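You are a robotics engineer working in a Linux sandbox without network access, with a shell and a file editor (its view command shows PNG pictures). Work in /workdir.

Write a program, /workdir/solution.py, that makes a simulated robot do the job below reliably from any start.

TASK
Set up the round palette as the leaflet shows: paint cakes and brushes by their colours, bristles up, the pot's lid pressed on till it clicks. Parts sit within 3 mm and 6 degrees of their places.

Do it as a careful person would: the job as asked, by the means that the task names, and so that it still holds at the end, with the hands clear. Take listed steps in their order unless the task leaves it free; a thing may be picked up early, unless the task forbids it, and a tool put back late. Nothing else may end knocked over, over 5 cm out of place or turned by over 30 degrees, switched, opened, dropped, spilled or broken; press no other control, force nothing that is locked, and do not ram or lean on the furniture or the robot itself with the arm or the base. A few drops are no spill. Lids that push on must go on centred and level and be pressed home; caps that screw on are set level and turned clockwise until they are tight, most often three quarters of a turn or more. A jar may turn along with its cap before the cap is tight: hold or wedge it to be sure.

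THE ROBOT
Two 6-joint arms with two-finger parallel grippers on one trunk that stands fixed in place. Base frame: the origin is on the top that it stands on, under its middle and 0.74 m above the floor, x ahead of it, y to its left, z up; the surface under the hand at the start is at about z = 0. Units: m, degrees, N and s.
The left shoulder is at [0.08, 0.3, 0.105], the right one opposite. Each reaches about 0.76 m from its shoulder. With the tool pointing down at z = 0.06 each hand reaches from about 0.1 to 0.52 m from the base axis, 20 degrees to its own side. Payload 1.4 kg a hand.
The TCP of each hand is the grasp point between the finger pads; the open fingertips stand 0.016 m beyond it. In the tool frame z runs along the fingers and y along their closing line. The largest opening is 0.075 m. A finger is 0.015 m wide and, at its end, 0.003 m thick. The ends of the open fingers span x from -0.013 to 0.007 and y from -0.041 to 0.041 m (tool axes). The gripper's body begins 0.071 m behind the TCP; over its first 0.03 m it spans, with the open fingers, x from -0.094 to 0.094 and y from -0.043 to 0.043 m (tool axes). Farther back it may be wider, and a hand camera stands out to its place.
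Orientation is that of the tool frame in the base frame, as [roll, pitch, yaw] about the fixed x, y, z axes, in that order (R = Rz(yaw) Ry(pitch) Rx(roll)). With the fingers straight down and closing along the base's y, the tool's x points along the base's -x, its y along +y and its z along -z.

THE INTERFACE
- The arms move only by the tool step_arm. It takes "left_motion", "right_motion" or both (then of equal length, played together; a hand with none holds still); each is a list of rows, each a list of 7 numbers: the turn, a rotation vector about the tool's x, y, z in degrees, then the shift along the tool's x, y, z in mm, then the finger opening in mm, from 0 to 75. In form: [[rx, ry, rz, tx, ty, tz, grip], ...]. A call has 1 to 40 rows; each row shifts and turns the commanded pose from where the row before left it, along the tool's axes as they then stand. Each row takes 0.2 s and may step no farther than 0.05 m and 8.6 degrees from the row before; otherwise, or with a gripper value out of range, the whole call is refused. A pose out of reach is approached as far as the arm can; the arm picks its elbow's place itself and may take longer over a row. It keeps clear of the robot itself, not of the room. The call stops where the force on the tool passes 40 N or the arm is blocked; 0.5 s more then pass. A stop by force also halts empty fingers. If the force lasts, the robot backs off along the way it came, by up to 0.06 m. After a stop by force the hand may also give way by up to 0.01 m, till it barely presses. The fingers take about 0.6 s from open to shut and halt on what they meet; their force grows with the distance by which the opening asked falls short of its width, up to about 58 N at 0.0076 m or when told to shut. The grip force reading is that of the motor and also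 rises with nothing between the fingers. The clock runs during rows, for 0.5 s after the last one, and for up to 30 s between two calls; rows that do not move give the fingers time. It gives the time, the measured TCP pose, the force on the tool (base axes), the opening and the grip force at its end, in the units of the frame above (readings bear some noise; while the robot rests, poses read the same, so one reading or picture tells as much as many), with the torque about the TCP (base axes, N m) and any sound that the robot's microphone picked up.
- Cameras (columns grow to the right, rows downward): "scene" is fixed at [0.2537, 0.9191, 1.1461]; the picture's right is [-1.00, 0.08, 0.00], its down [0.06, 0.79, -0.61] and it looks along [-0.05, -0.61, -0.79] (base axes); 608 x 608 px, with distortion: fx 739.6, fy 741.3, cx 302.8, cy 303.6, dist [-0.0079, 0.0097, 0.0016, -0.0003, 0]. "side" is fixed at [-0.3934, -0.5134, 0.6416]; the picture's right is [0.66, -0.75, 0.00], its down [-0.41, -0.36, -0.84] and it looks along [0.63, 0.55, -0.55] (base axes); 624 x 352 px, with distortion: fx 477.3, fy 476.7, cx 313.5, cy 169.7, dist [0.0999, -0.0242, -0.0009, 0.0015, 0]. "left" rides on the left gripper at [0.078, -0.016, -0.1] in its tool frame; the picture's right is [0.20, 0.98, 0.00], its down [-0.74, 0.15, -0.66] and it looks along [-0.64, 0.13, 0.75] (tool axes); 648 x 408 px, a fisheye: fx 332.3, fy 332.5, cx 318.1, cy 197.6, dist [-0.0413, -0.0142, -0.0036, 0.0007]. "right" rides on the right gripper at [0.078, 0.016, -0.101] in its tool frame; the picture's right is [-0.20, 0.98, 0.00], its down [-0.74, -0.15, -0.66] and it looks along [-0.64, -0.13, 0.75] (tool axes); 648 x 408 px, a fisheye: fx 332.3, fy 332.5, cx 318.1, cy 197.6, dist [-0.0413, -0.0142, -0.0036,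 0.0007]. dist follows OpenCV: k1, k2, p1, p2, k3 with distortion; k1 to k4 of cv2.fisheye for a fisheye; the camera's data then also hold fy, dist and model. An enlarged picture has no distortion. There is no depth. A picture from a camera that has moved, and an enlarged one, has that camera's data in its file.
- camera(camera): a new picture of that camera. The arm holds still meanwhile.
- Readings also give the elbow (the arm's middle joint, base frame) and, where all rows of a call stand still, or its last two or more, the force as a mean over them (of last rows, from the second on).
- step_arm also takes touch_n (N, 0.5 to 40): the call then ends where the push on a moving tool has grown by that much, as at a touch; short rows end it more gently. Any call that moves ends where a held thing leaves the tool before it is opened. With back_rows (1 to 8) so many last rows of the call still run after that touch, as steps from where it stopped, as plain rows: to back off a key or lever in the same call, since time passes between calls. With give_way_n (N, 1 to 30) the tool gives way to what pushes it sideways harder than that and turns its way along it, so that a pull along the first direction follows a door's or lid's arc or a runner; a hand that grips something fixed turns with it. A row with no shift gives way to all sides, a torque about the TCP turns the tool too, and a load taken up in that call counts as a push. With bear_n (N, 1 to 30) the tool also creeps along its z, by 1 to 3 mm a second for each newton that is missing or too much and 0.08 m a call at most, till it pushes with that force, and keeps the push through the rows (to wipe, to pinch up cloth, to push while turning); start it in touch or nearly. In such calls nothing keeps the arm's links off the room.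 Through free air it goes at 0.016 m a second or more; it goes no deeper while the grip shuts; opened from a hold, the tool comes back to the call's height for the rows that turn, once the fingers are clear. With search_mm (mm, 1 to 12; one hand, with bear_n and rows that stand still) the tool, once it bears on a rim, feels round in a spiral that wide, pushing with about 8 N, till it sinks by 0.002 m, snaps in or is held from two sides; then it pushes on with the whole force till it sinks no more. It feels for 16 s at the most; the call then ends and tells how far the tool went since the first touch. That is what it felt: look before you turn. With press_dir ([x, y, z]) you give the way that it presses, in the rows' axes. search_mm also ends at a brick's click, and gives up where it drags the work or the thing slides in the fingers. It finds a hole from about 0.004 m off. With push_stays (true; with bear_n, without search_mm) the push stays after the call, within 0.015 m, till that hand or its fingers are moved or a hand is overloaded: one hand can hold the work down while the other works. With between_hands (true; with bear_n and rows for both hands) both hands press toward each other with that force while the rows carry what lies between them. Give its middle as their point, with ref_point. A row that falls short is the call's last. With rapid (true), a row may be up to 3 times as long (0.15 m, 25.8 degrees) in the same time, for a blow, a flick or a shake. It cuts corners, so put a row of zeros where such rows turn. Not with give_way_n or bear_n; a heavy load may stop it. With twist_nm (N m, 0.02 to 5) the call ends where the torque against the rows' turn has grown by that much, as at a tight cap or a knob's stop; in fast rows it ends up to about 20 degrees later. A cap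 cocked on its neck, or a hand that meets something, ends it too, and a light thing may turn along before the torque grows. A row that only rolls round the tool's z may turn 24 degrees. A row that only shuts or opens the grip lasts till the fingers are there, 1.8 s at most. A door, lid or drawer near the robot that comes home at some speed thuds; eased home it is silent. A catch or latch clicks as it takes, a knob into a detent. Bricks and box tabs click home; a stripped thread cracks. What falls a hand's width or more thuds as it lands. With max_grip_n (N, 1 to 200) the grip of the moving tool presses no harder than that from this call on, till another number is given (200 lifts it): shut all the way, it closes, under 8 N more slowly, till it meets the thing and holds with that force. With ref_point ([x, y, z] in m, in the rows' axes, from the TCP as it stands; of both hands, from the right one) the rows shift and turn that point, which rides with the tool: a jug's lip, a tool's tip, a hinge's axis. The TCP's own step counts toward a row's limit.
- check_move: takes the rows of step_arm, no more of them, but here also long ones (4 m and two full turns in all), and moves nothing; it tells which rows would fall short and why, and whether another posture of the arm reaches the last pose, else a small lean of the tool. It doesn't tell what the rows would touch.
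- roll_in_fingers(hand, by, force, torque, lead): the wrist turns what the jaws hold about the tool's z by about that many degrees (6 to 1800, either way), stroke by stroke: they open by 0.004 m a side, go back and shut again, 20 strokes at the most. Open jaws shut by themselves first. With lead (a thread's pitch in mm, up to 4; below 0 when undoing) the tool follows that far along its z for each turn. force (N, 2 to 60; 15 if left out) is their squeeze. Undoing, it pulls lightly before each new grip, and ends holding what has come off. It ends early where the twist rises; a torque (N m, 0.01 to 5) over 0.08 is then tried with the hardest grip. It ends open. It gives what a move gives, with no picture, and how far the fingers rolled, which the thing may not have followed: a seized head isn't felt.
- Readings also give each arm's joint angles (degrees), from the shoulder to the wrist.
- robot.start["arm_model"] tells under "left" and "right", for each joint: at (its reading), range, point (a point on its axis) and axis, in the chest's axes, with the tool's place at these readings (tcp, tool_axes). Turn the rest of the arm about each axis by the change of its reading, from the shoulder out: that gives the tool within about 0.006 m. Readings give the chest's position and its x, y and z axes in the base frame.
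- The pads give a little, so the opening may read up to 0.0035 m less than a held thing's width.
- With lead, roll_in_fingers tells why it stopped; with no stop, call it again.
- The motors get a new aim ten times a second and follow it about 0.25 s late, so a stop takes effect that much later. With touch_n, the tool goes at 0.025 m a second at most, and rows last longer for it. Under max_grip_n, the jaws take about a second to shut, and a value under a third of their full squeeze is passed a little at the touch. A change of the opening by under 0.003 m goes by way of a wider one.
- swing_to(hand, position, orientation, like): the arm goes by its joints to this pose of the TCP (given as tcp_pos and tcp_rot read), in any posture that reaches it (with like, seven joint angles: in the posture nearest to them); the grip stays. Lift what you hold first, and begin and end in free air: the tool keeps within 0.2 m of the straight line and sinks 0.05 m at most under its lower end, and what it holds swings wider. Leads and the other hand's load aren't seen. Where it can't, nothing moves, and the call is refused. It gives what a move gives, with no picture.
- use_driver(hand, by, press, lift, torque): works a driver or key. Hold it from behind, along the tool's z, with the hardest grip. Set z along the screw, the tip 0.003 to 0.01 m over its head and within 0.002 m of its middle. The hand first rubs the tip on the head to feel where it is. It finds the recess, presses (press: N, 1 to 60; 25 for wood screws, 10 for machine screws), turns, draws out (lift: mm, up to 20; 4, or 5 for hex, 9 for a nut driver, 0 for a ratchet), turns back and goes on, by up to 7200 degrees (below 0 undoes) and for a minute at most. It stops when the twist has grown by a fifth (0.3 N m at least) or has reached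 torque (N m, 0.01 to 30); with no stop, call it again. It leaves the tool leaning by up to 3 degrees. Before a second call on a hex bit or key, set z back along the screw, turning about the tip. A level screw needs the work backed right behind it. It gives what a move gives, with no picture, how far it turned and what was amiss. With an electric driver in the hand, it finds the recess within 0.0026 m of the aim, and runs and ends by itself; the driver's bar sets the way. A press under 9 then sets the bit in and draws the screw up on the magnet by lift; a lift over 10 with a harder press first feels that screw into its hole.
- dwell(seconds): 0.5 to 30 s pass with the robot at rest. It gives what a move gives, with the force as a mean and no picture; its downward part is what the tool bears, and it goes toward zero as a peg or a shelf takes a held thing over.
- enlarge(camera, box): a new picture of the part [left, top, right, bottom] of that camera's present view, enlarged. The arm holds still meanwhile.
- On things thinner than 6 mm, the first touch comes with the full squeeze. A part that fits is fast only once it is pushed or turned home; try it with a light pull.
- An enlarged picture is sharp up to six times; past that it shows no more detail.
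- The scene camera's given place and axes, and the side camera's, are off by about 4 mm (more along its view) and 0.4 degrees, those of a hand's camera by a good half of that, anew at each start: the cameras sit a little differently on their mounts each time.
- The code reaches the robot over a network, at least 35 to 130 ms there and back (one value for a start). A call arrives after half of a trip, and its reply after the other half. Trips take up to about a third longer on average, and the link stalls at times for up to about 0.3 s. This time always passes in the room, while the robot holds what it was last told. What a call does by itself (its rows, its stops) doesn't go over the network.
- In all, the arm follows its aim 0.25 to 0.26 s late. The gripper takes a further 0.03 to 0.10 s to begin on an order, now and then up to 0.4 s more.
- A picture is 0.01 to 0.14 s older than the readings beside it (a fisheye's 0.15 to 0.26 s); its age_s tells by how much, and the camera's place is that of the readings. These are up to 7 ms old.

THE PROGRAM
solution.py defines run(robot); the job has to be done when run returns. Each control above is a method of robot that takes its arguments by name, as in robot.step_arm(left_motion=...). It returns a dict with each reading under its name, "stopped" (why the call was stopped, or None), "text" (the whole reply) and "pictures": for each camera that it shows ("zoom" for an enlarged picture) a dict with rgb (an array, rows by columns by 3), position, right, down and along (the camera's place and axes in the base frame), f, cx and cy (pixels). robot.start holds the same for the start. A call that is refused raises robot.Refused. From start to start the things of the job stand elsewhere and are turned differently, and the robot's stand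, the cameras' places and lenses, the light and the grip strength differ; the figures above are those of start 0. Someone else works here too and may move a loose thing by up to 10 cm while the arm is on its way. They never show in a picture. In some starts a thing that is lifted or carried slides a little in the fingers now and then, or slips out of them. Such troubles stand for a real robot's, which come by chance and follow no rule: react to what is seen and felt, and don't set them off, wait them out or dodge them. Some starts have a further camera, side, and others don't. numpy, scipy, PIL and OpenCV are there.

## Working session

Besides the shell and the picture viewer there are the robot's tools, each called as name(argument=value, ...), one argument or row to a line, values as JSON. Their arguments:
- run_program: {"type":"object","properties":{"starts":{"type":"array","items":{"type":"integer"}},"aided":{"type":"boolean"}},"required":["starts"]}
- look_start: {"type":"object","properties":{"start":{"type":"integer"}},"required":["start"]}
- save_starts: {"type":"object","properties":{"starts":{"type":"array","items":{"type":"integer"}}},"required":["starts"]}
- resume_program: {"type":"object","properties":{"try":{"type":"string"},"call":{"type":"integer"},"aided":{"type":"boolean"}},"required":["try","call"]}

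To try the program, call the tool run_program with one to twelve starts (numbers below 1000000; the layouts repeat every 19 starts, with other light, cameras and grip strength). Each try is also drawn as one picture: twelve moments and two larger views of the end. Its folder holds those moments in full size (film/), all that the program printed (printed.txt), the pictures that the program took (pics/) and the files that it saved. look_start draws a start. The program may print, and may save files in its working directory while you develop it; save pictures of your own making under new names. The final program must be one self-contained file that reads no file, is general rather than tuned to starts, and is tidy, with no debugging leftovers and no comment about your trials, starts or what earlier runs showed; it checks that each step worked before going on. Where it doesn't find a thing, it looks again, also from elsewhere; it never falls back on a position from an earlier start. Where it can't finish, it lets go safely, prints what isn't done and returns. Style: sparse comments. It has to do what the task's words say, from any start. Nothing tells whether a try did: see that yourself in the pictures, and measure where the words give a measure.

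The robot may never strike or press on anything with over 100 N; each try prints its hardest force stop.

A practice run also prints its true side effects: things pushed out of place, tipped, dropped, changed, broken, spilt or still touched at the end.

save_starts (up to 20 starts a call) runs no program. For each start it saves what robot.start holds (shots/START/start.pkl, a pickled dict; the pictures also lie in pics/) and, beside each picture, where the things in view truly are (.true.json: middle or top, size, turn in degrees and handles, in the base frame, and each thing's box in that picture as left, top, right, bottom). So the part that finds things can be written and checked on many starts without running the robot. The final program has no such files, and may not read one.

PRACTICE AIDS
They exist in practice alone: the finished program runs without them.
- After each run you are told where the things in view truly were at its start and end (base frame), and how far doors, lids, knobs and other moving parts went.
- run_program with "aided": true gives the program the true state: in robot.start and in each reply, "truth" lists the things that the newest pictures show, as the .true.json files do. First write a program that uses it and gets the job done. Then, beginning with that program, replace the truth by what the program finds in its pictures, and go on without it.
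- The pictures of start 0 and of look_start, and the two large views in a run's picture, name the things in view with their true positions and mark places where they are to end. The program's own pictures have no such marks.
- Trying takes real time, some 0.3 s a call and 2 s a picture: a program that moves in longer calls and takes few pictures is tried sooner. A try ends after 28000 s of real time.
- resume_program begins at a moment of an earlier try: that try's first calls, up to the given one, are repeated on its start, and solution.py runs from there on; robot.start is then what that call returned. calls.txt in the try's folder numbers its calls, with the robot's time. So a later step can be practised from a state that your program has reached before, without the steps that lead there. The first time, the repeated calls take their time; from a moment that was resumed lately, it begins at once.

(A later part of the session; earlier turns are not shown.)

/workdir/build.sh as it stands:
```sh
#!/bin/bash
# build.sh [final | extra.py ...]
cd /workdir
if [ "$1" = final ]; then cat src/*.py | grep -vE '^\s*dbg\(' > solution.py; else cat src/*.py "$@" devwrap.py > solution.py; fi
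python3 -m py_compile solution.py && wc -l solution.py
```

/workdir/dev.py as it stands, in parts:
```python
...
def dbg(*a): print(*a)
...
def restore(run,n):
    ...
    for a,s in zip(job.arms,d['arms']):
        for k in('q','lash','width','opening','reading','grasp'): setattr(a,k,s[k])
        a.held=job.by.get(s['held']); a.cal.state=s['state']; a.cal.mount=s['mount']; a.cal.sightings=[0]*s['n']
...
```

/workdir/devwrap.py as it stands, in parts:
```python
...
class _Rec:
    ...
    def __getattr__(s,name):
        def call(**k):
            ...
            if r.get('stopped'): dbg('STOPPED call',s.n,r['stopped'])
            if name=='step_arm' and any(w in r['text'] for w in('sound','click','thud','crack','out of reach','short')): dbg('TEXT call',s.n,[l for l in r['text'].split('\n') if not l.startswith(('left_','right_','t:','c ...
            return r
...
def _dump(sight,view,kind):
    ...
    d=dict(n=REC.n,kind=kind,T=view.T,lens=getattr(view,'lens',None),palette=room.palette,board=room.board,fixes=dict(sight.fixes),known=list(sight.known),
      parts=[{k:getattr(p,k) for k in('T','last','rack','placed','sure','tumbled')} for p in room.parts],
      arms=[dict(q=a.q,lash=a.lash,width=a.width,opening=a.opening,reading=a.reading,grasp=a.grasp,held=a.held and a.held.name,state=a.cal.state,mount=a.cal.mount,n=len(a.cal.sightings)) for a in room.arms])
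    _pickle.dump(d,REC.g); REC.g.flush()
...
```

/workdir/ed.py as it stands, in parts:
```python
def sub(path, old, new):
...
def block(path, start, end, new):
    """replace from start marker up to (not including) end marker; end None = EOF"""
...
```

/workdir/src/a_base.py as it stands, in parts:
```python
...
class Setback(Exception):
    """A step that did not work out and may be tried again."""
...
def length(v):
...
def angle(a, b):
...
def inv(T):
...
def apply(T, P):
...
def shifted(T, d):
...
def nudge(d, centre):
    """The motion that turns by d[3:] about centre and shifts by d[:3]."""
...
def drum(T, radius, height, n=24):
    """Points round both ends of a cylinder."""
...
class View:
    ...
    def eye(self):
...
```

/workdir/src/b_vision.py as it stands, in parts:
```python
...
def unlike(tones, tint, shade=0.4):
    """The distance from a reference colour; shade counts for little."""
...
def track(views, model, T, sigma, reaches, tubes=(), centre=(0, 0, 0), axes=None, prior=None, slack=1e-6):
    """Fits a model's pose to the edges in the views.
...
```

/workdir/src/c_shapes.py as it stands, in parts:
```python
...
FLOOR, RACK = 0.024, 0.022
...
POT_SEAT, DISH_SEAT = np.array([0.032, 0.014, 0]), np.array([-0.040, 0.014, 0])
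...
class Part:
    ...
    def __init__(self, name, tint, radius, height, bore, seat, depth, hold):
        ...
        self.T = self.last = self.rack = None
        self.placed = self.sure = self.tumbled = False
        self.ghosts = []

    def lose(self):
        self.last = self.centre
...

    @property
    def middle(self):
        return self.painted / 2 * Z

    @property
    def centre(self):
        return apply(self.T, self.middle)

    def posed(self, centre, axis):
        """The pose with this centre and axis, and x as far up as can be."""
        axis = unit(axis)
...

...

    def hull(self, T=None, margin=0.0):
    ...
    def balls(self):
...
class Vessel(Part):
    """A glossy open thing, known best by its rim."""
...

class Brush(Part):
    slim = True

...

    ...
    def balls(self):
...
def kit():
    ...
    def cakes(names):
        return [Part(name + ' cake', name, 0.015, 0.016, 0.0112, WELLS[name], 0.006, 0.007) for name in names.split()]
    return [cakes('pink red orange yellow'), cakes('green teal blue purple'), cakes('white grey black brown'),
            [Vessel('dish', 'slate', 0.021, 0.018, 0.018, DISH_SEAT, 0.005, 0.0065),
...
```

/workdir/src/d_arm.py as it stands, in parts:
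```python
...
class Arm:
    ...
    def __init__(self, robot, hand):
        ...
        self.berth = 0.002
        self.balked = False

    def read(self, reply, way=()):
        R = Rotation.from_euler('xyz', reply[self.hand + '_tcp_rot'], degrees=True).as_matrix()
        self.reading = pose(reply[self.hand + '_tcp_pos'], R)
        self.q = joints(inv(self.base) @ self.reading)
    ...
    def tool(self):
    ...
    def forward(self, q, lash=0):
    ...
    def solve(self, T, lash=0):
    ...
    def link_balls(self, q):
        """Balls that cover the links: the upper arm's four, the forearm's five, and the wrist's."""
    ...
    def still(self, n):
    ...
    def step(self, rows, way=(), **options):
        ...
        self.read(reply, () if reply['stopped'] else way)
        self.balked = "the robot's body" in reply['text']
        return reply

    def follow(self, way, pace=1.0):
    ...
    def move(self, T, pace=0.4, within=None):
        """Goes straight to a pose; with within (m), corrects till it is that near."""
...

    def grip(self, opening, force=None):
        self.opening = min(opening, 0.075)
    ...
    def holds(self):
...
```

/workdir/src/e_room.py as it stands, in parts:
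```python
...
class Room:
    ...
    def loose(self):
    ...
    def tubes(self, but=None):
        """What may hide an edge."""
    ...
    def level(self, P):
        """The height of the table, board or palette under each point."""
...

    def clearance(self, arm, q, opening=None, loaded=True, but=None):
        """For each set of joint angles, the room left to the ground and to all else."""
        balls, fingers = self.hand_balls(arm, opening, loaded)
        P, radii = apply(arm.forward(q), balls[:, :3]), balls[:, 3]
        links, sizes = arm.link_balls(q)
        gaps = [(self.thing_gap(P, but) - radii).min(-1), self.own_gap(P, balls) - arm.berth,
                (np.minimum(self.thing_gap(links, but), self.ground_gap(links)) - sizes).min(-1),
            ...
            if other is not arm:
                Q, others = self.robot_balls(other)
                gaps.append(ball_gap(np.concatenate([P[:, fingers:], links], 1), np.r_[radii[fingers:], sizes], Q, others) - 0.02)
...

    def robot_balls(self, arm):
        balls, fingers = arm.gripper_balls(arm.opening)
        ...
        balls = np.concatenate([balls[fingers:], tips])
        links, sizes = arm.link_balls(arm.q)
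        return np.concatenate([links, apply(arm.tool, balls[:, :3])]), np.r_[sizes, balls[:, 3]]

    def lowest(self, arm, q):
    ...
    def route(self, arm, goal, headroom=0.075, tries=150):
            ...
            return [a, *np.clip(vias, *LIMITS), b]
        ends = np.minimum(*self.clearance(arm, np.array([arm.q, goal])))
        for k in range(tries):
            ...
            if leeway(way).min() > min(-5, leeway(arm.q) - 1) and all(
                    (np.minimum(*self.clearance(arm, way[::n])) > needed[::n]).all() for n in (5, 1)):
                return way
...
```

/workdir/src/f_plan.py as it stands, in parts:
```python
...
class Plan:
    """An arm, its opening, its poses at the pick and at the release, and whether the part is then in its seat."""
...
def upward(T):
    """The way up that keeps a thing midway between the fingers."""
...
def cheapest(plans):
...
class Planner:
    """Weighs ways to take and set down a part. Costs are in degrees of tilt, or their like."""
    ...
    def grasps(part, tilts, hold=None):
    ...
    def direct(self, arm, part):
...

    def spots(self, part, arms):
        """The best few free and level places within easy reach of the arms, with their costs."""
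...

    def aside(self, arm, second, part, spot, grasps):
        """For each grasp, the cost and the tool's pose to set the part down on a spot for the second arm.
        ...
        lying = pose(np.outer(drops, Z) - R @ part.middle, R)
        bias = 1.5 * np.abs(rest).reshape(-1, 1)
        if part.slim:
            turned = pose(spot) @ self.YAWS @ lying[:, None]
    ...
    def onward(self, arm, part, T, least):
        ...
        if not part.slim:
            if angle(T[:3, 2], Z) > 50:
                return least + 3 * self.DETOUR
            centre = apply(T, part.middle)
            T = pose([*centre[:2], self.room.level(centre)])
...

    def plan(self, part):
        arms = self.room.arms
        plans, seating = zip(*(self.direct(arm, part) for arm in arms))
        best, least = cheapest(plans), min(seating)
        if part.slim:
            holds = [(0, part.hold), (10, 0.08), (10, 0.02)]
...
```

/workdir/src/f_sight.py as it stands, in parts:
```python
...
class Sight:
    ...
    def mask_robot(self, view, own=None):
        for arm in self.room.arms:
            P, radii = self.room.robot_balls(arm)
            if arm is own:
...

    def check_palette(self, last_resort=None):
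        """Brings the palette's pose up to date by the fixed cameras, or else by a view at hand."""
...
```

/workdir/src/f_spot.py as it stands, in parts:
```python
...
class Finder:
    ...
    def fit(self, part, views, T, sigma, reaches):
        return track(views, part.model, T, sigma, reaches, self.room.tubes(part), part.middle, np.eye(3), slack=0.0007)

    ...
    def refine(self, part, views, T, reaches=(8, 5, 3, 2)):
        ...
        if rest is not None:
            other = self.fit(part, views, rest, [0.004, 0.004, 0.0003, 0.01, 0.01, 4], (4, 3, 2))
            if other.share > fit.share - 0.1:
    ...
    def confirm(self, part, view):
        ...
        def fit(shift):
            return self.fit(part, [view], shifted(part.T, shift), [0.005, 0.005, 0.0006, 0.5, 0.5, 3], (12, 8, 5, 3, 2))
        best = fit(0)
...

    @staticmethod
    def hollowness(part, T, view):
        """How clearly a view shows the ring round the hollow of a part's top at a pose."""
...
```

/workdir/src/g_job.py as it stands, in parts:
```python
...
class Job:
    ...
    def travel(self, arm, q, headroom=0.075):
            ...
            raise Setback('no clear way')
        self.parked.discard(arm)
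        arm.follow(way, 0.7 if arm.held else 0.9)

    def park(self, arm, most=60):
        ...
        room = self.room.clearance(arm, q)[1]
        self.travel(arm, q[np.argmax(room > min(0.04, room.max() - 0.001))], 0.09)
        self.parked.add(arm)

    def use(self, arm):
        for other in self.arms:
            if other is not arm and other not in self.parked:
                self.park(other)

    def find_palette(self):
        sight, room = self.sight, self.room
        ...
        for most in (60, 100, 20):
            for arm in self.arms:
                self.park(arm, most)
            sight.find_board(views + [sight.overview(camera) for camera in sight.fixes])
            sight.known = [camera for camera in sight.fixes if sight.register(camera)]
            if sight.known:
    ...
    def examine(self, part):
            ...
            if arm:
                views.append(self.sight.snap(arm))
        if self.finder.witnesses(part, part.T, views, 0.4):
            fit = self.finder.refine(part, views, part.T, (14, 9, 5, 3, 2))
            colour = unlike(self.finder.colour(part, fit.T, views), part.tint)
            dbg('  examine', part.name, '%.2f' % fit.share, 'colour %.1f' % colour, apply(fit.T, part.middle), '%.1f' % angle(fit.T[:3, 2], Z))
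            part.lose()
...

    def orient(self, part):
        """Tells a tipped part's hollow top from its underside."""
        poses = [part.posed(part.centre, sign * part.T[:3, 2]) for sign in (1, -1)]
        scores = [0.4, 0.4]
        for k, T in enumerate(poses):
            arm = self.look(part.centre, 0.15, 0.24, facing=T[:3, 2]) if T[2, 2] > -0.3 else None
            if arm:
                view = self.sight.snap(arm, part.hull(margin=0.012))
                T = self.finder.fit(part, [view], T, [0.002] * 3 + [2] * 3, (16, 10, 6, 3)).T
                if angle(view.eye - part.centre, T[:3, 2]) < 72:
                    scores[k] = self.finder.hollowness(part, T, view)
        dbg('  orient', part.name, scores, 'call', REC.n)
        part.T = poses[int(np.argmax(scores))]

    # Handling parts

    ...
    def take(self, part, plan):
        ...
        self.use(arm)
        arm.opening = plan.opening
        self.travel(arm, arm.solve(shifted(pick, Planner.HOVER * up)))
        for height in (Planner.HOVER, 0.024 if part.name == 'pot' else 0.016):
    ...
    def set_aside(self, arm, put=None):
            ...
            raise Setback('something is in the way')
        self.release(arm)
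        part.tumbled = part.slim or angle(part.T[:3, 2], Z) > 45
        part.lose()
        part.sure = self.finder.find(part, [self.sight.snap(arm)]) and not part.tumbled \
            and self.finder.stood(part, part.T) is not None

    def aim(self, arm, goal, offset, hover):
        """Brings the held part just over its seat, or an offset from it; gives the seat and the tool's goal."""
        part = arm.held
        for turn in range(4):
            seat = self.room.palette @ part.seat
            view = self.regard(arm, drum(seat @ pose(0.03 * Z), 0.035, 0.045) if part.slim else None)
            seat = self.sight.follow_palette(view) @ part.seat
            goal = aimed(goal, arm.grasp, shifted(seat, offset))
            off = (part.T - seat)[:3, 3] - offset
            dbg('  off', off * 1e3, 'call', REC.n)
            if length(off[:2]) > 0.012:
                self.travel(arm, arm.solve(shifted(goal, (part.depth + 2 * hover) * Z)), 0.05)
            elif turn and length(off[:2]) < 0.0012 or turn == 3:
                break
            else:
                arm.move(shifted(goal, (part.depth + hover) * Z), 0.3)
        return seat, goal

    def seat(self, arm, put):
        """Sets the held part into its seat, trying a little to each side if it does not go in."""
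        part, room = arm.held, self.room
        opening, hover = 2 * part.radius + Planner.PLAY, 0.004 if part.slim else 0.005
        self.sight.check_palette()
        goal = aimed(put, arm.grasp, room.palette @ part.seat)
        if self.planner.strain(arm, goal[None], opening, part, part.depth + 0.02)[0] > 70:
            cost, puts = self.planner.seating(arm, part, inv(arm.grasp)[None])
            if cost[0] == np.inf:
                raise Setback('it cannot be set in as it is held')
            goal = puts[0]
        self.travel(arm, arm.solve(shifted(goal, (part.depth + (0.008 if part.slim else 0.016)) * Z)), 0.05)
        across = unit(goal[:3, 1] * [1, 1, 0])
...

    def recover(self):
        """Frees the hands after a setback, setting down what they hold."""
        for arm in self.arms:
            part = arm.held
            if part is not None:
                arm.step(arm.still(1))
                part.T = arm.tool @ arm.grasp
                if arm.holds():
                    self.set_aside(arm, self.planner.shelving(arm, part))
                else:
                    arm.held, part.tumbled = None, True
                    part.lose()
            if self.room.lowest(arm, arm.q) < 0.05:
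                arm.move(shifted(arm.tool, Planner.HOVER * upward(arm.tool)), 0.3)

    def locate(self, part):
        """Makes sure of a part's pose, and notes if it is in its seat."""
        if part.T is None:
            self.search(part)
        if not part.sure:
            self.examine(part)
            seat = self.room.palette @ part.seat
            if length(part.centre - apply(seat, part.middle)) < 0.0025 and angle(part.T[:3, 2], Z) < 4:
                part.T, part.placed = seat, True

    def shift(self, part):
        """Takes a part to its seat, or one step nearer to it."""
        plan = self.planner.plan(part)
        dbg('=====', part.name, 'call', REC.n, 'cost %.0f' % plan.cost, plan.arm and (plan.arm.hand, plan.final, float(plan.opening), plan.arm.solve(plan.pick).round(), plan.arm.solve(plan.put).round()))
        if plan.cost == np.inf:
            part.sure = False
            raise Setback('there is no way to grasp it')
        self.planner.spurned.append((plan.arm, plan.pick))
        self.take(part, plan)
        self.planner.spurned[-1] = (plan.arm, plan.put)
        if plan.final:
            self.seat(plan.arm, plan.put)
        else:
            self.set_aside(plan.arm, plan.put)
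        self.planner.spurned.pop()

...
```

View /workdir/v/a.png

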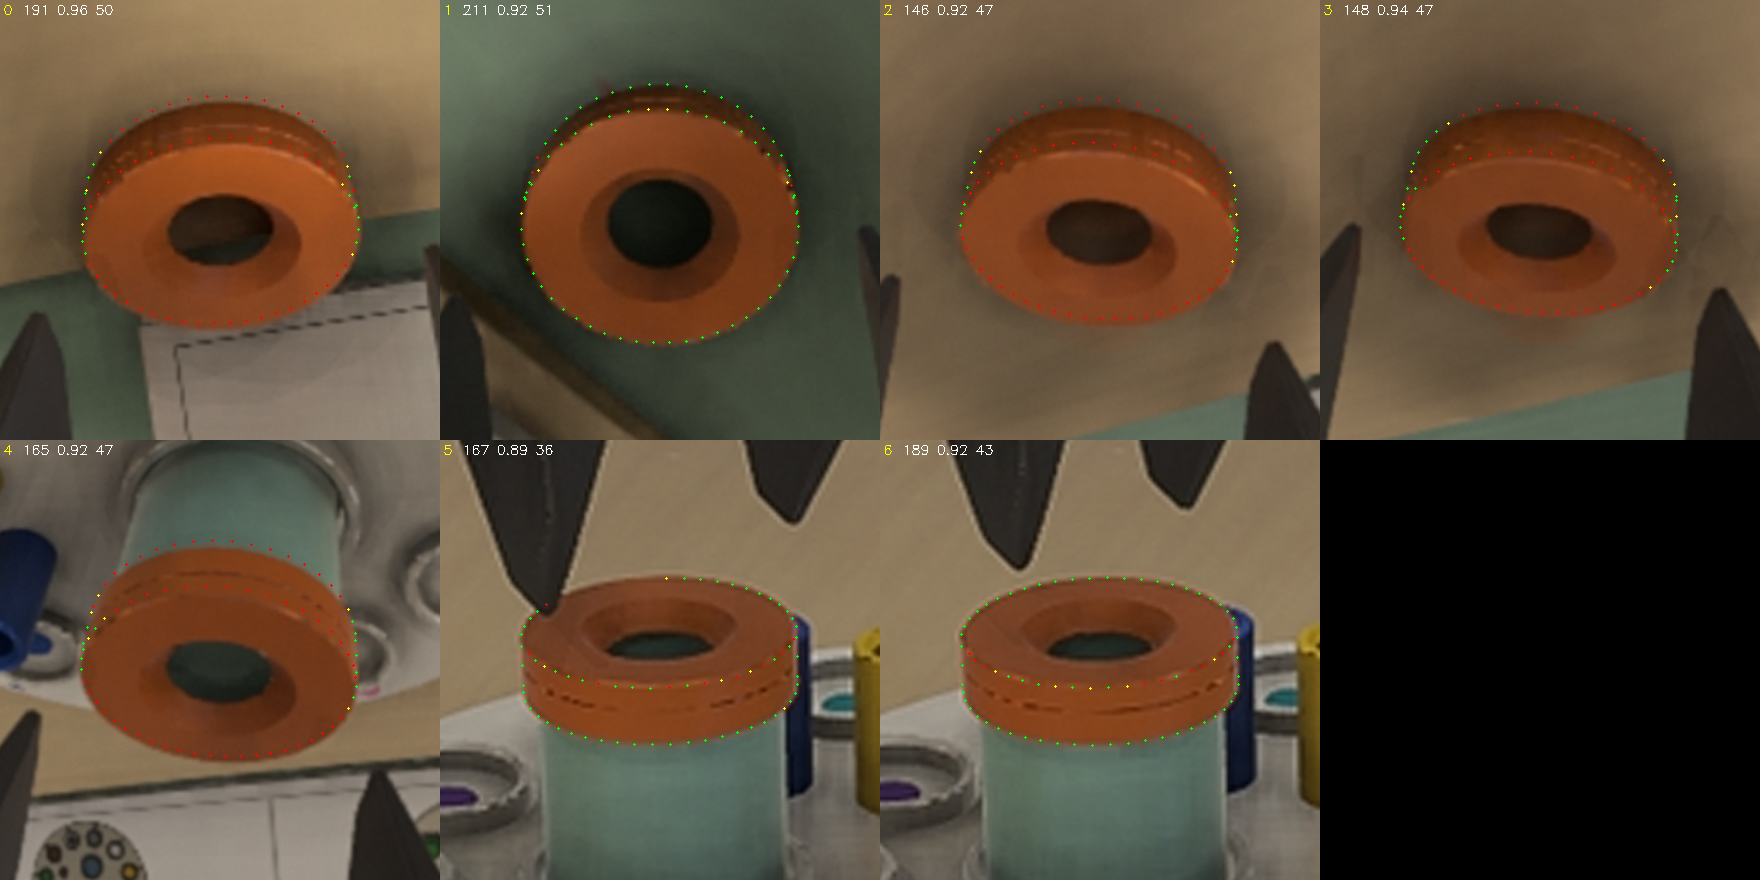

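```bash
cd /workdir && python3 - <<'E'
from ed import *
# other arm: judged at its parking posture unless asked for now
sub('d_arm','''        self.balked = False

    def read''','''        self.balked = False
        self.heard = ''
        self.rest = self.q

    def read''')
sub('d_arm','''        self.balked = "the robot's body" in reply['text']
''','''        self.balked = "the robot's body" in reply['text']
        self.heard += str(reply.get('heard') or '')
''')
sub('e_room','''    def clearance(self, arm, q, opening=None, loaded=True, but=None):
        """For each set of joint angles, the room left to the ground and to all else."""''','''    def clearance(self, arm, q, opening=None, loaded=True, but=None, now=False):
        """For each set of joint angles, the room left to the ground and to all else, with the other arm parked or as now."""''')
sub('e_room','self.robot_balls(other)','self.robot_balls(other, other.q if now else other.rest)')
sub('e_room','def robot_balls(self, arm):','def robot_balls(self, arm, q):')
sub('e_room','''        links, sizes = arm.link_balls(arm.q)
        return np.concatenate([links, apply(arm.tool, balls[:, :3])])''','''        links, sizes = arm.link_balls(q)
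        return np.concatenate([links, apply(arm.forward(q), balls[:, :3])])''')
sub('e_room','np.array([arm.q, goal])))','np.array([arm.q, goal]), now=True))')
sub('e_room','self.clearance(arm, way[::n]))','self.clearance(arm, way[::n], now=True))')
sub('f_sight','self.room.robot_balls(arm)','self.room.robot_balls(arm, arm.q)')
sub('g_job','''        self.travel(arm, q[np.argmax(room > min(0.04, room.max() - 0.001))], 0.09)
''','''        arm.rest = q[np.argmax(room > min(0.04, room.max() - 0.001))]
        self.travel(arm, arm.rest, 0.09)
''')
sub('f_spot','''        return track(views, part.model, T, sigma, reaches, self.room.tubes(part), part.middle, np.eye(3), slack=0.0007)''','''        slack = 0.0007 if len(views) > 1 else 1e-6
        return track(views, part.model, T, sigma, reaches, self.room.tubes(part), part.middle, np.eye(3), slack=slack)''')
sub('f_spot','[0.005, 0.005, 0.0006, 0.5, 0.5, 3]','[0.005, 0.005, 0.0009, 0.5, 0.5, 3]')
sub('f_spot','[0.004, 0.004, 0.0003, 0.01, 0.01, 4]','[0.004, 0.004, 0.0005, 0.01, 0.01, 4]')
# parts
sub('c_shapes','''    @property
    def middle(self):''','''    @property
    def ready(self):
        return True

    @property
    def done(self):
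        return self.placed

    @property
    def middle(self):''')
sub('c_shapes','''class Brush(Part):''','''class Lid(Part):
    def __init__(self, pot):
        super().__init__('lid', 'orange', 0.028, 0.013, 0.016, POT_SEAT + 0.0493 * Z, 0.007, 0.0025)
        self.pot = pot
        self.clicked = False

    @property
    def ready(self):
        return self.pot.placed

    @property
    def done(self):
        return self.placed and self.clicked


class Brush(Part):''')
block('c_shapes',"    return [cakes('pink",None,'''    dish = Vessel('dish', 'slate', 0.021, 0.018, 0.018, DISH_SEAT, 0.005, 0.0065)
    pot = Vessel('pot', 'mint', 0.025, 0.056, 0.022, POT_SEAT, 0.010, 0.036)
    return [cakes('pink red orange yellow'), cakes('green teal blue purple'), cakes('white grey black brown'),
            [dish, pot], [Lid(pot)], [Brush(tint) for tint in ('blue', 'yellow', 'red')]]
''')
sub('f_plan','''    def spots(self''','''    def pressing(self, lid):
        """The best plan that puts the fingertips on a lid's top."""
        tilts, opening, plans = np.arange(-18, 19.0, 6), lid.radius + lid.bore - 0.002, []
        for arm in self.room.arms:
            costs, poses = self.best(arm, lid, lid.T, self.grasps(lid, tilts, lid.height), opening, 0.015)
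            costs += np.abs(tilts) + 300 * np.abs(poses[:, 2, 1])
            plans.append(Plan(costs.min(), arm, opening, put=poses[costs.argmin()]))
        return cheapest(plans)

    def spots(self''')
E
sed -n 1,60p world.py; python3 - <<'E'
import cv2
im=cv2.imread('/workdir/runs/011_start0/pics/000_scene.png'); print(im.shape)
E
ls v | head -30
```

```text
import sys; sys.path.insert(0,'/workdir')
from off import *
def world(k):
    robot=Stub(shot(k)); parts=sum(kit(),[])
    room=Room([Arm(robot,h) for h in('right','left')],parts)
    room.palette=pose([.315,.008+OY[k],FLOOR]); room.board=pose([.333,.008+OY[k],.012])
    truth=json.load(open(glob.glob(f'shots/{k}/pics/*scene*.true.json')[0]))['things']
    tr=dict(zip(NAMES,truth))
    for p in parts:
        t=tr.get(p.name)
        if t is None or t['name'].split()[-1]!=p.name.split()[-1]: continue
        c=np.array(t['centre'])
        if p.slim: p.T=p.posed(c-.0225*X,X); continue
        ax=Z
        if t['tilt']:
            out=-X if c[0]<.2 else Y
            ax=unit(Z*np.cos(np.radians(t['tilt']))+out*np.sin(np.radians(t['tilt'])))
        p.T=p.posed(c,ax)
    for a in room.arms: a.q=room.TUCKED+np.eye(6)[0]*60*SIDE[a.hand]
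    return room
if __name__=='__main__':
  for k in map(int,sys.argv[1:]):
    room=world(k); pl=Planner(room)
    for p in room.parts:
        if p.T is None: continue
        t=time.time(); P=pl.plan(p); t=time.time()-t
        if P.cost<35: pass
        elif np.isfinite(P.cost):
            print(k,'%-13s'%p.name,(p.centre*1e3).round(),'tilt %2d'%angle(p.T[:3,2],Z),P.arm.hand,'' if P.final else 'STAGE %s'%(P.put[:3,3]*1e3).round(),'op %d'%(P.opening*1e3),'cost %3d'%P.cost,'pick tilt %2d put tilt %2d'%(angle(P.pick[:3,2],-Z),angle(P.put[:3,2],-Z)),P.arm.solve(P.pick).round(),P.arm.solve(P.put).round(),'%.1fs'%t)
        else: print(k,'%-13s'%p.name,(p.centre*1e3).round(),'tilt %2d'%angle(p.T[:3,2],Z),'NONE')
        p.T=room.palette@p.seat
(608, 608, 3)
a.png
b.png
c.png
cal5.pkl
cal6.pkl
```

```bash
cd /workdir && python3 - <<'E'
from ed import *
sub('c_shapes','''        self.ghosts = []
''','''        self.ghosts = []
        self.tries = 20
''')
sub('f_plan','''        bias = 1.5 * np.abs(rest).reshape(-1, 1)
''','''        bias = (1.5 * np.abs(rest) + self.regrasps(np.abs(rest))).reshape(-1, 1)
''')
sub('f_plan','''    def aside(self''','''    def regrasps(self, tilt):
        """The cost still to come for a part let go at a tilt: it stays on its rim, or falls on its top."""
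        return self.DETOUR * (3 * (tilt > 49) + 5 * (tilt > 109))

    def aside(self''')
sub('f_plan','''            if angle(T[:3, 2], Z) > 50:
                return least + 3 * self.DETOUR
''','''            if self.regrasps(angle(T[:3, 2], Z)):
                return least + self.DETOUR
''')
sub('f_plan','''    def plan(self, part):
        arms = self.room.arms
        plans, seating = zip(*(self.direct(arm, part) for arm in arms))
        best, least = cheapest(plans), min(seating)
''','''    def plan(self, part, early=False):
        """The best next move for a part; before its turn it is only moved aside."""
        arms = self.room.arms
        plans, seating = zip(*(self.direct(arm, part) for arm in arms))
        best, least = Plan() if early else cheapest(plans), min(seating)
''')
sub('f_sight','''    def check_palette(self''','''    def anchor(self, view):
        """Corrects a view's pose by the palette in it."""
        seen = self.follow_palette(view)
        view.T = self.room.palette @ inv(seen) @ view.T
        return view

    def check_palette(self''')
sub('f_spot','''    @staticmethod
    def hollowness''','''    def seated(self, part, view):
        """Whether a view, anchored to the palette, shows a part in its seat."""
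        seat = self.room.palette @ part.seat
        fit = self.fit(part, [view], seat, [0.003, 0.003, 0.001, 2, 2, 2], (8, 5, 3, 2))
        shift, tilt = length(apply(fit.T, part.middle) - apply(seat, part.middle)), angle(fit.T[:3, 2], Z)
        colour = unlike(self.colour(part, fit.T, [view]), part.tint, 0.7)
        dbg('  seated', part.name, '%.2f %d' % (fit.share, fit.count), (apply(fit.T, part.middle) - apply(seat, part.middle)) * 1e3, 'tilt %.1f colour %.1f' % (tilt, colour), 'call', REC.n)
        return fit.share > 0.45 and fit.count > 10 and colour < 4 and shift < 0.0028 and tilt < 5

    @staticmethod
    def hollowness''')
sub('g_job','''    def use(self, arm):
        for other in self.arms:
            if other is not arm and other not in self.parked:
                self.park(other)
''','''    def use(self, arm):
        """Parks all arms but this one."""
        for other in self.arms:
            if other is not arm and other not in self.parked:
                self.park(other)
''')
sub('g_job','''        for arm in self.arms:
            if arm not in self.parked:
                self.park(arm)
        for centre''','''        self.use(None)
        for centre''')
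sub('g_job','''            if arm:
                views.append(self.sight.snap(arm))
        if self.finder.witnesses''','''            if arm:
                views.append(self.sight.snap(arm))
                if self.room.level(part.centre) == FLOOR:
                    self.sight.anchor(views[-1])
        if self.finder.witnesses''')
block('g_job','    def orient','    # Handling','''    def orient(self, part):
        """Tells a tipped part's hollow top from its underside."""
        poses = [part.posed(part.centre, sign * part.T[:3, 2]) for sign in (1, -1)]
        scores = [0.015, 0.015]
        for k, T in enumerate(poses):
            arm = self.look(part.centre, 0.15, 0.24, facing=T[:3, 2]) if T[2, 2] > -0.3 else None
            if arm:
                view = self.sight.snap(arm, part.hull(margin=0.012))
                fit = self.finder.fit(part, [view], T, [0.002] * 3 + [6] * 3, (24, 16, 10, 6, 3, 2))
                if fit.share > 0.4 and angle(view.eye - part.centre, fit.T[:3, 2]) < 72:
                    scores[k] = self.finder.hollowness(part, fit.T, view)
        dbg('  orient', part.name, np.array(scores), 'call', REC.n)
        part.T = poses[int(np.argmax(scores))]

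''')
block('g_job','''        self.release(arm)
        view = self.sight.snap(arm)
        self.judge''','    def recover','''        self.release(arm)
        part.sure = False
        part.placed = part.sure = self.finder.seated(part, self.sight.anchor(self.sight.snap(arm)))
        part.T = room.palette @ part.seat
        part.clicked = arm.heard_click()

    def press(self, lid):
        """Presses the lid down with the fingertips till it is heard to click."""
        plan, centre = self.planner.pressing(lid), lid.centre
        if plan.cost == np.inf:
            raise Setback('it cannot be reached from above')
        arm = plan.arm
        self.planner.spurned.append((arm, plan.put))
        self.use(arm)
        arm.opening, arm.heard = plan.opening, ''
        self.travel(arm, arm.solve(shifted(plan.put, 0.015 * Z)))
        if not self.finder.confirm(lid, self.sight.snap(arm)) or length(lid.centre - centre) > 0.006:
            lid.placed = lid.sure = False
            raise Setback('it is not on the pot')
        top = shifted(plan.put, lid.centre - centre)
        arm.move(shifted(top, 0.005 * Z), 0.3, 0.0012)
        idle = arm.force[2]
        for _ in range(16):
            lid.clicked = arm.heard_click()
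            stopped = arm.nudge(-0.002 * Z)
            dbg('  press', (arm.tool - top)[:3, 3] * 1e3, arm.force, arm.heard)
            if lid.clicked or stopped or arm.force[2] - idle > 26:
                break
        arm.move(shifted(top, 0.04 * Z), 0.3)
        lid.clicked = arm.heard_click()
        lid.T = self.room.palette @ lid.seat
        if not lid.clicked:
            lid.placed = lid.tries % 2 == 0
            raise Setback('it did not click')

''')
sub('d_arm','''    def grip(self, opening''','''    def nudge(self, shift):
        """Shifts the commanded pose a little, whatever holds the tool up; gives why it was stopped, if it was."""
        row = [0, 0, 0, *(1000 * shift @ self.tool[:3, :3]).tolist(), float(self.opening * 1000)]
        return self.step([row] + self.still(2))['stopped']

    def heard_click(self):
        return 'snap' in self.heard or 'click' in self.heard

    def grip(self, opening''')
sub('g_job','''        arm.opening = plan.opening
        self.travel(arm, arm.solve(shifted(pick''','''        arm.opening, arm.heard = plan.opening, ''
        self.travel(arm, arm.solve(shifted(pick''')
sub('c_shapes','''        self.pot = pot
        self.clicked = False
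''','''        self.pot = pot
''')
sub('c_shapes','self.placed = self.sure = self.tumbled = False','self.placed = self.sure = self.tumbled = self.clicked = False')
block('g_job','    def recover',None,'''    def recover(self):
        """Frees the hands after a setback, setting down what they hold."""
        for arm in self.arms:
            for shelve in (True, True, False):
                part = arm.held
                if part is not None:
                    arm.step(arm.still(1))
                    part.T = arm.tool @ arm.grasp
                    if not arm.holds():
                        arm.held, part.tumbled = None, True
                        part.lose()
                    else:
                        self.attempt(part.name, self.set_aside, arm, self.planner.shelving(arm, part) if shelve else None)
            if self.room.lowest(arm, arm.q) < 0.05:
                arm.move(shifted(arm.tool, Planner.HOVER * upward(arm.tool)), 0.3)

    def locate(self, part):
        """Makes sure of a part's pose, and notes if it is in its seat."""
        if part.T is None:
            self.search(part)
        if not part.sure:
            self.examine(part)
            seat = self.room.palette @ part.seat
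            if length(part.centre - apply(seat, part.middle)) < 0.0025 and angle(part.T[:3, 2], Z) < 4:
                part.T, part.placed = seat, True

    def carry(self, part, plan):
        dbg('=====', part.name, 'call', REC.n, 'cost %.0f' % plan.cost, plan.arm and (plan.arm.hand, plan.final, round(float(plan.opening), 3), plan.arm.solve(plan.pick).round(), plan.arm.solve(plan.put).round()))
        self.planner.spurned.append((plan.arm, plan.pick))
        self.take(part, plan)
        self.planner.spurned[-1] = (plan.arm, plan.put)
        if plan.final:
            self.seat(plan.arm, plan.put)
        else:
            self.set_aside(plan.arm, plan.put)
        self.planner.spurned.pop()

    def make_room(self, part):
        """Moves aside the nearest loose part that may bar the fingers' way."""
        others = [other for other in self.room.loose() if other is not part and not other.placed]
        for other in sorted(others, key=lambda other: length(other.centre - part.centre)):
            if length(other.centre - part.centre) < other.height + 0.06:
                self.locate(other)
                plan = self.planner.plan(other, early=True)
                if plan.cost < np.inf:
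                    return self.carry(other, plan)

    def advance(self, part):
        """Takes a part one step nearer to being done."""
        self.recover()
        if part.placed:
            return self.press(part)
        self.locate(part)
        if not part.placed:
            plan = self.planner.plan(part)
            if plan.cost < np.inf:
                return self.carry(part, plan)
            part.sure = False
            if part.tries % 2 == 0:
                self.make_room(part)
            raise Setback('there is no way to grasp it')

    def attempt(self, subject, action, *arguments):
        try:
            action(*arguments)
        except (Setback, self.robot.Refused, np.linalg.LinAlgError) as setback:
            print('%s: %s' % (subject, setback))
            dbg('SETBACK', subject, setback, 'call', REC.n)

    def install(self, part):
        self.planner.spurned = []
        for _ in range(min(part.tries, 7)):
            if part.ready and not part.done:
                part.tries -= 1
                self.attempt(part.name, self.advance, part)

    def review(self):
        """Checks that all that has been set in is still in its seat. A pot goes by its lid once that has clicked."""
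        sight, room = self.sight, self.room

        def unproven(parts, view):
            sight.anchor(view)
            return [part for part in parts if not (self.finder.witnesses(part, part.T, [view], 0.5) and self.finder.seated(part, view))]
        self.recover()
        self.use(None)
        covered = [part.pot for part in self.parts if isinstance(part, Lid) and part.done]
        doubtful = [part for part in self.parts if part.placed and part not in covered]
        for camera in sight.known:
            doubtful = unproven(doubtful, sight.overview(camera, drum(room.palette, 0.13, 0.03)))
        while doubtful:
            part, views = doubtful[0], []
            while part in doubtful and len(views) < 2:
                arm = self.look(part.centre, before=views)
                if not arm:
                    break
                views.append(sight.snap(arm))
                doubtful = unproven(doubtful, views[-1])
            if part in doubtful:
                doubtful.remove(part)
                part.placed = part.sure = not views or part.clicked
                dbg('DOUBT', part.name, len(views))

    def prepare(self):
        self.find_palette()
        for arm in self.arms:
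            self.calibrate(arm)
        self.survey()

    def work(self):
        self.prepare()
        due = []
        for step in self.steps:
            due += step
            for _ in range(3):
                for part in due:
                    self.install(part)
                self.attempt('review', self.review)
                if not any(part.ready and part.tries and not part.done for part in due):
                    break

    def withdraw(self):
        """Lets go of what is held, and clears the hands away."""
        self.attempt('letting go', self.recover)
        for arm in self.arms:
            if arm not in self.parked:
                self.attempt('parking', self.park, arm)


def run(robot):
    job = Job(robot)
    job.attempt('stopped', job.work)
    job.withdraw()
    left = [part.name for part in job.parts if not part.done]
    print('Not done: ' + ', '.join(left) if left else 'The palette is set up.')
''')
sub('g_job','''        self.parked.discard(arm)
''','''        self.parked.discard(arm)
''')
E
sed -i 's/a.q=room.TUCKED/a.q=a.rest=room.TUCKED/' world.py; sed -i "s/for k in('q','lash','width','opening','reading','grasp'): setattr(a,k,s\[k\])/for k in('q','lash','width','opening','reading','grasp'): setattr(a,k,s[k])\n        a.rest=s.get('rest',room.TUCKED+np.eye(6)[0]*60*SIDE[a.hand])/" dev.py; sed -i "s/arms=\[dict(q=a.q,/arms=[dict(q=a.q,rest=a.rest,/; s/for w in('sound','click','thud','crack'/for w in('heard','click','thud','crack'/; s/'rack','placed','sure','tumbled')/'rack','placed','sure','tumbled','clicked','tries')/" devwrap.py; ./build.sh; (python3 world.py 0 1 2 3 4 5 6 7 8 > v/w1.txt & python3 world.py 9 10 11 12 13 14 15 16 17 18 > v/w2.txt; wait); cat v/w1.txt v/w2.txt | awk '{for(i=1;i<=NF;i++) if($i=="cost"){ if($(i+1)>95)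 print}} /NONE/' | cut -c1-200; cat v/w?.txt | wc -l
```

```text
2154 solution.py
0 brown cake    [161. 257.  14.] tilt 34 left STAGE [211. 479.  30.] op 44 cost 102 pick tilt 14 put tilt 29 [-13.  -9. 139.  64.   3. -13.] [ 81.   1. 138.  48.  30. -78.] 7.4s
3 black cake    [161. 348.  14.] tilt 34 left STAGE [212. 478.  32.] op 44 cost 139 pick tilt 32 put tilt 29 [ 19.  13. 128.  72.  -1.  12.] [ 80.   0. 138.  48.  30. -78.] 3.9s
4 pink cake     [154. 338.  15.] tilt 90 left STAGE [220.  77.  37.] op 44 cost 353 pick tilt 26 put tilt 29 [ 26.   3. 136.  67.   9.  31.] [-80.   9. 127.  50. -30.  78.] 3.0s
5 orange cake   [ 153. -436.   15.] tilt 90 right STAGE [ 110. -522.   22.] op 44 cost 102 pick tilt 36 put tilt 29 [-80. -30. 152.  50. -35. -77.] [-109.   -1.  141.   45.  -30.   80.] 2.8s
7 orange cake   [ 163. -308.   15.] tilt 38 right STAGE [ 112. -532.   32.] op 44 cost 168 pick tilt 34 put tilt 29 [-10.  13. 129.  72.  -4.  -5.] [-108.   -1.  138.   47.  -30.   81.] 2.8s
14 black cake    [156. 114.  15.] tilt 90 left STAGE [204. 120.  33.] op 44 cost 102 pick tilt 42 put tilt 29 [-87. -14. 144.  46. -42. -85.] [-20.  -1. 138.  48.  30. -78.] 6.5s
17 pink cake     [162. 266.  15.] tilt 37 left STAGE [221.  87.  43.] op 44 cost 123 pick tilt 17 put tilt 29 [-10.  -6. 138.  65.   3. -10.] [-79.   6. 128.  51. -30.  79.] 7.3s
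52
```

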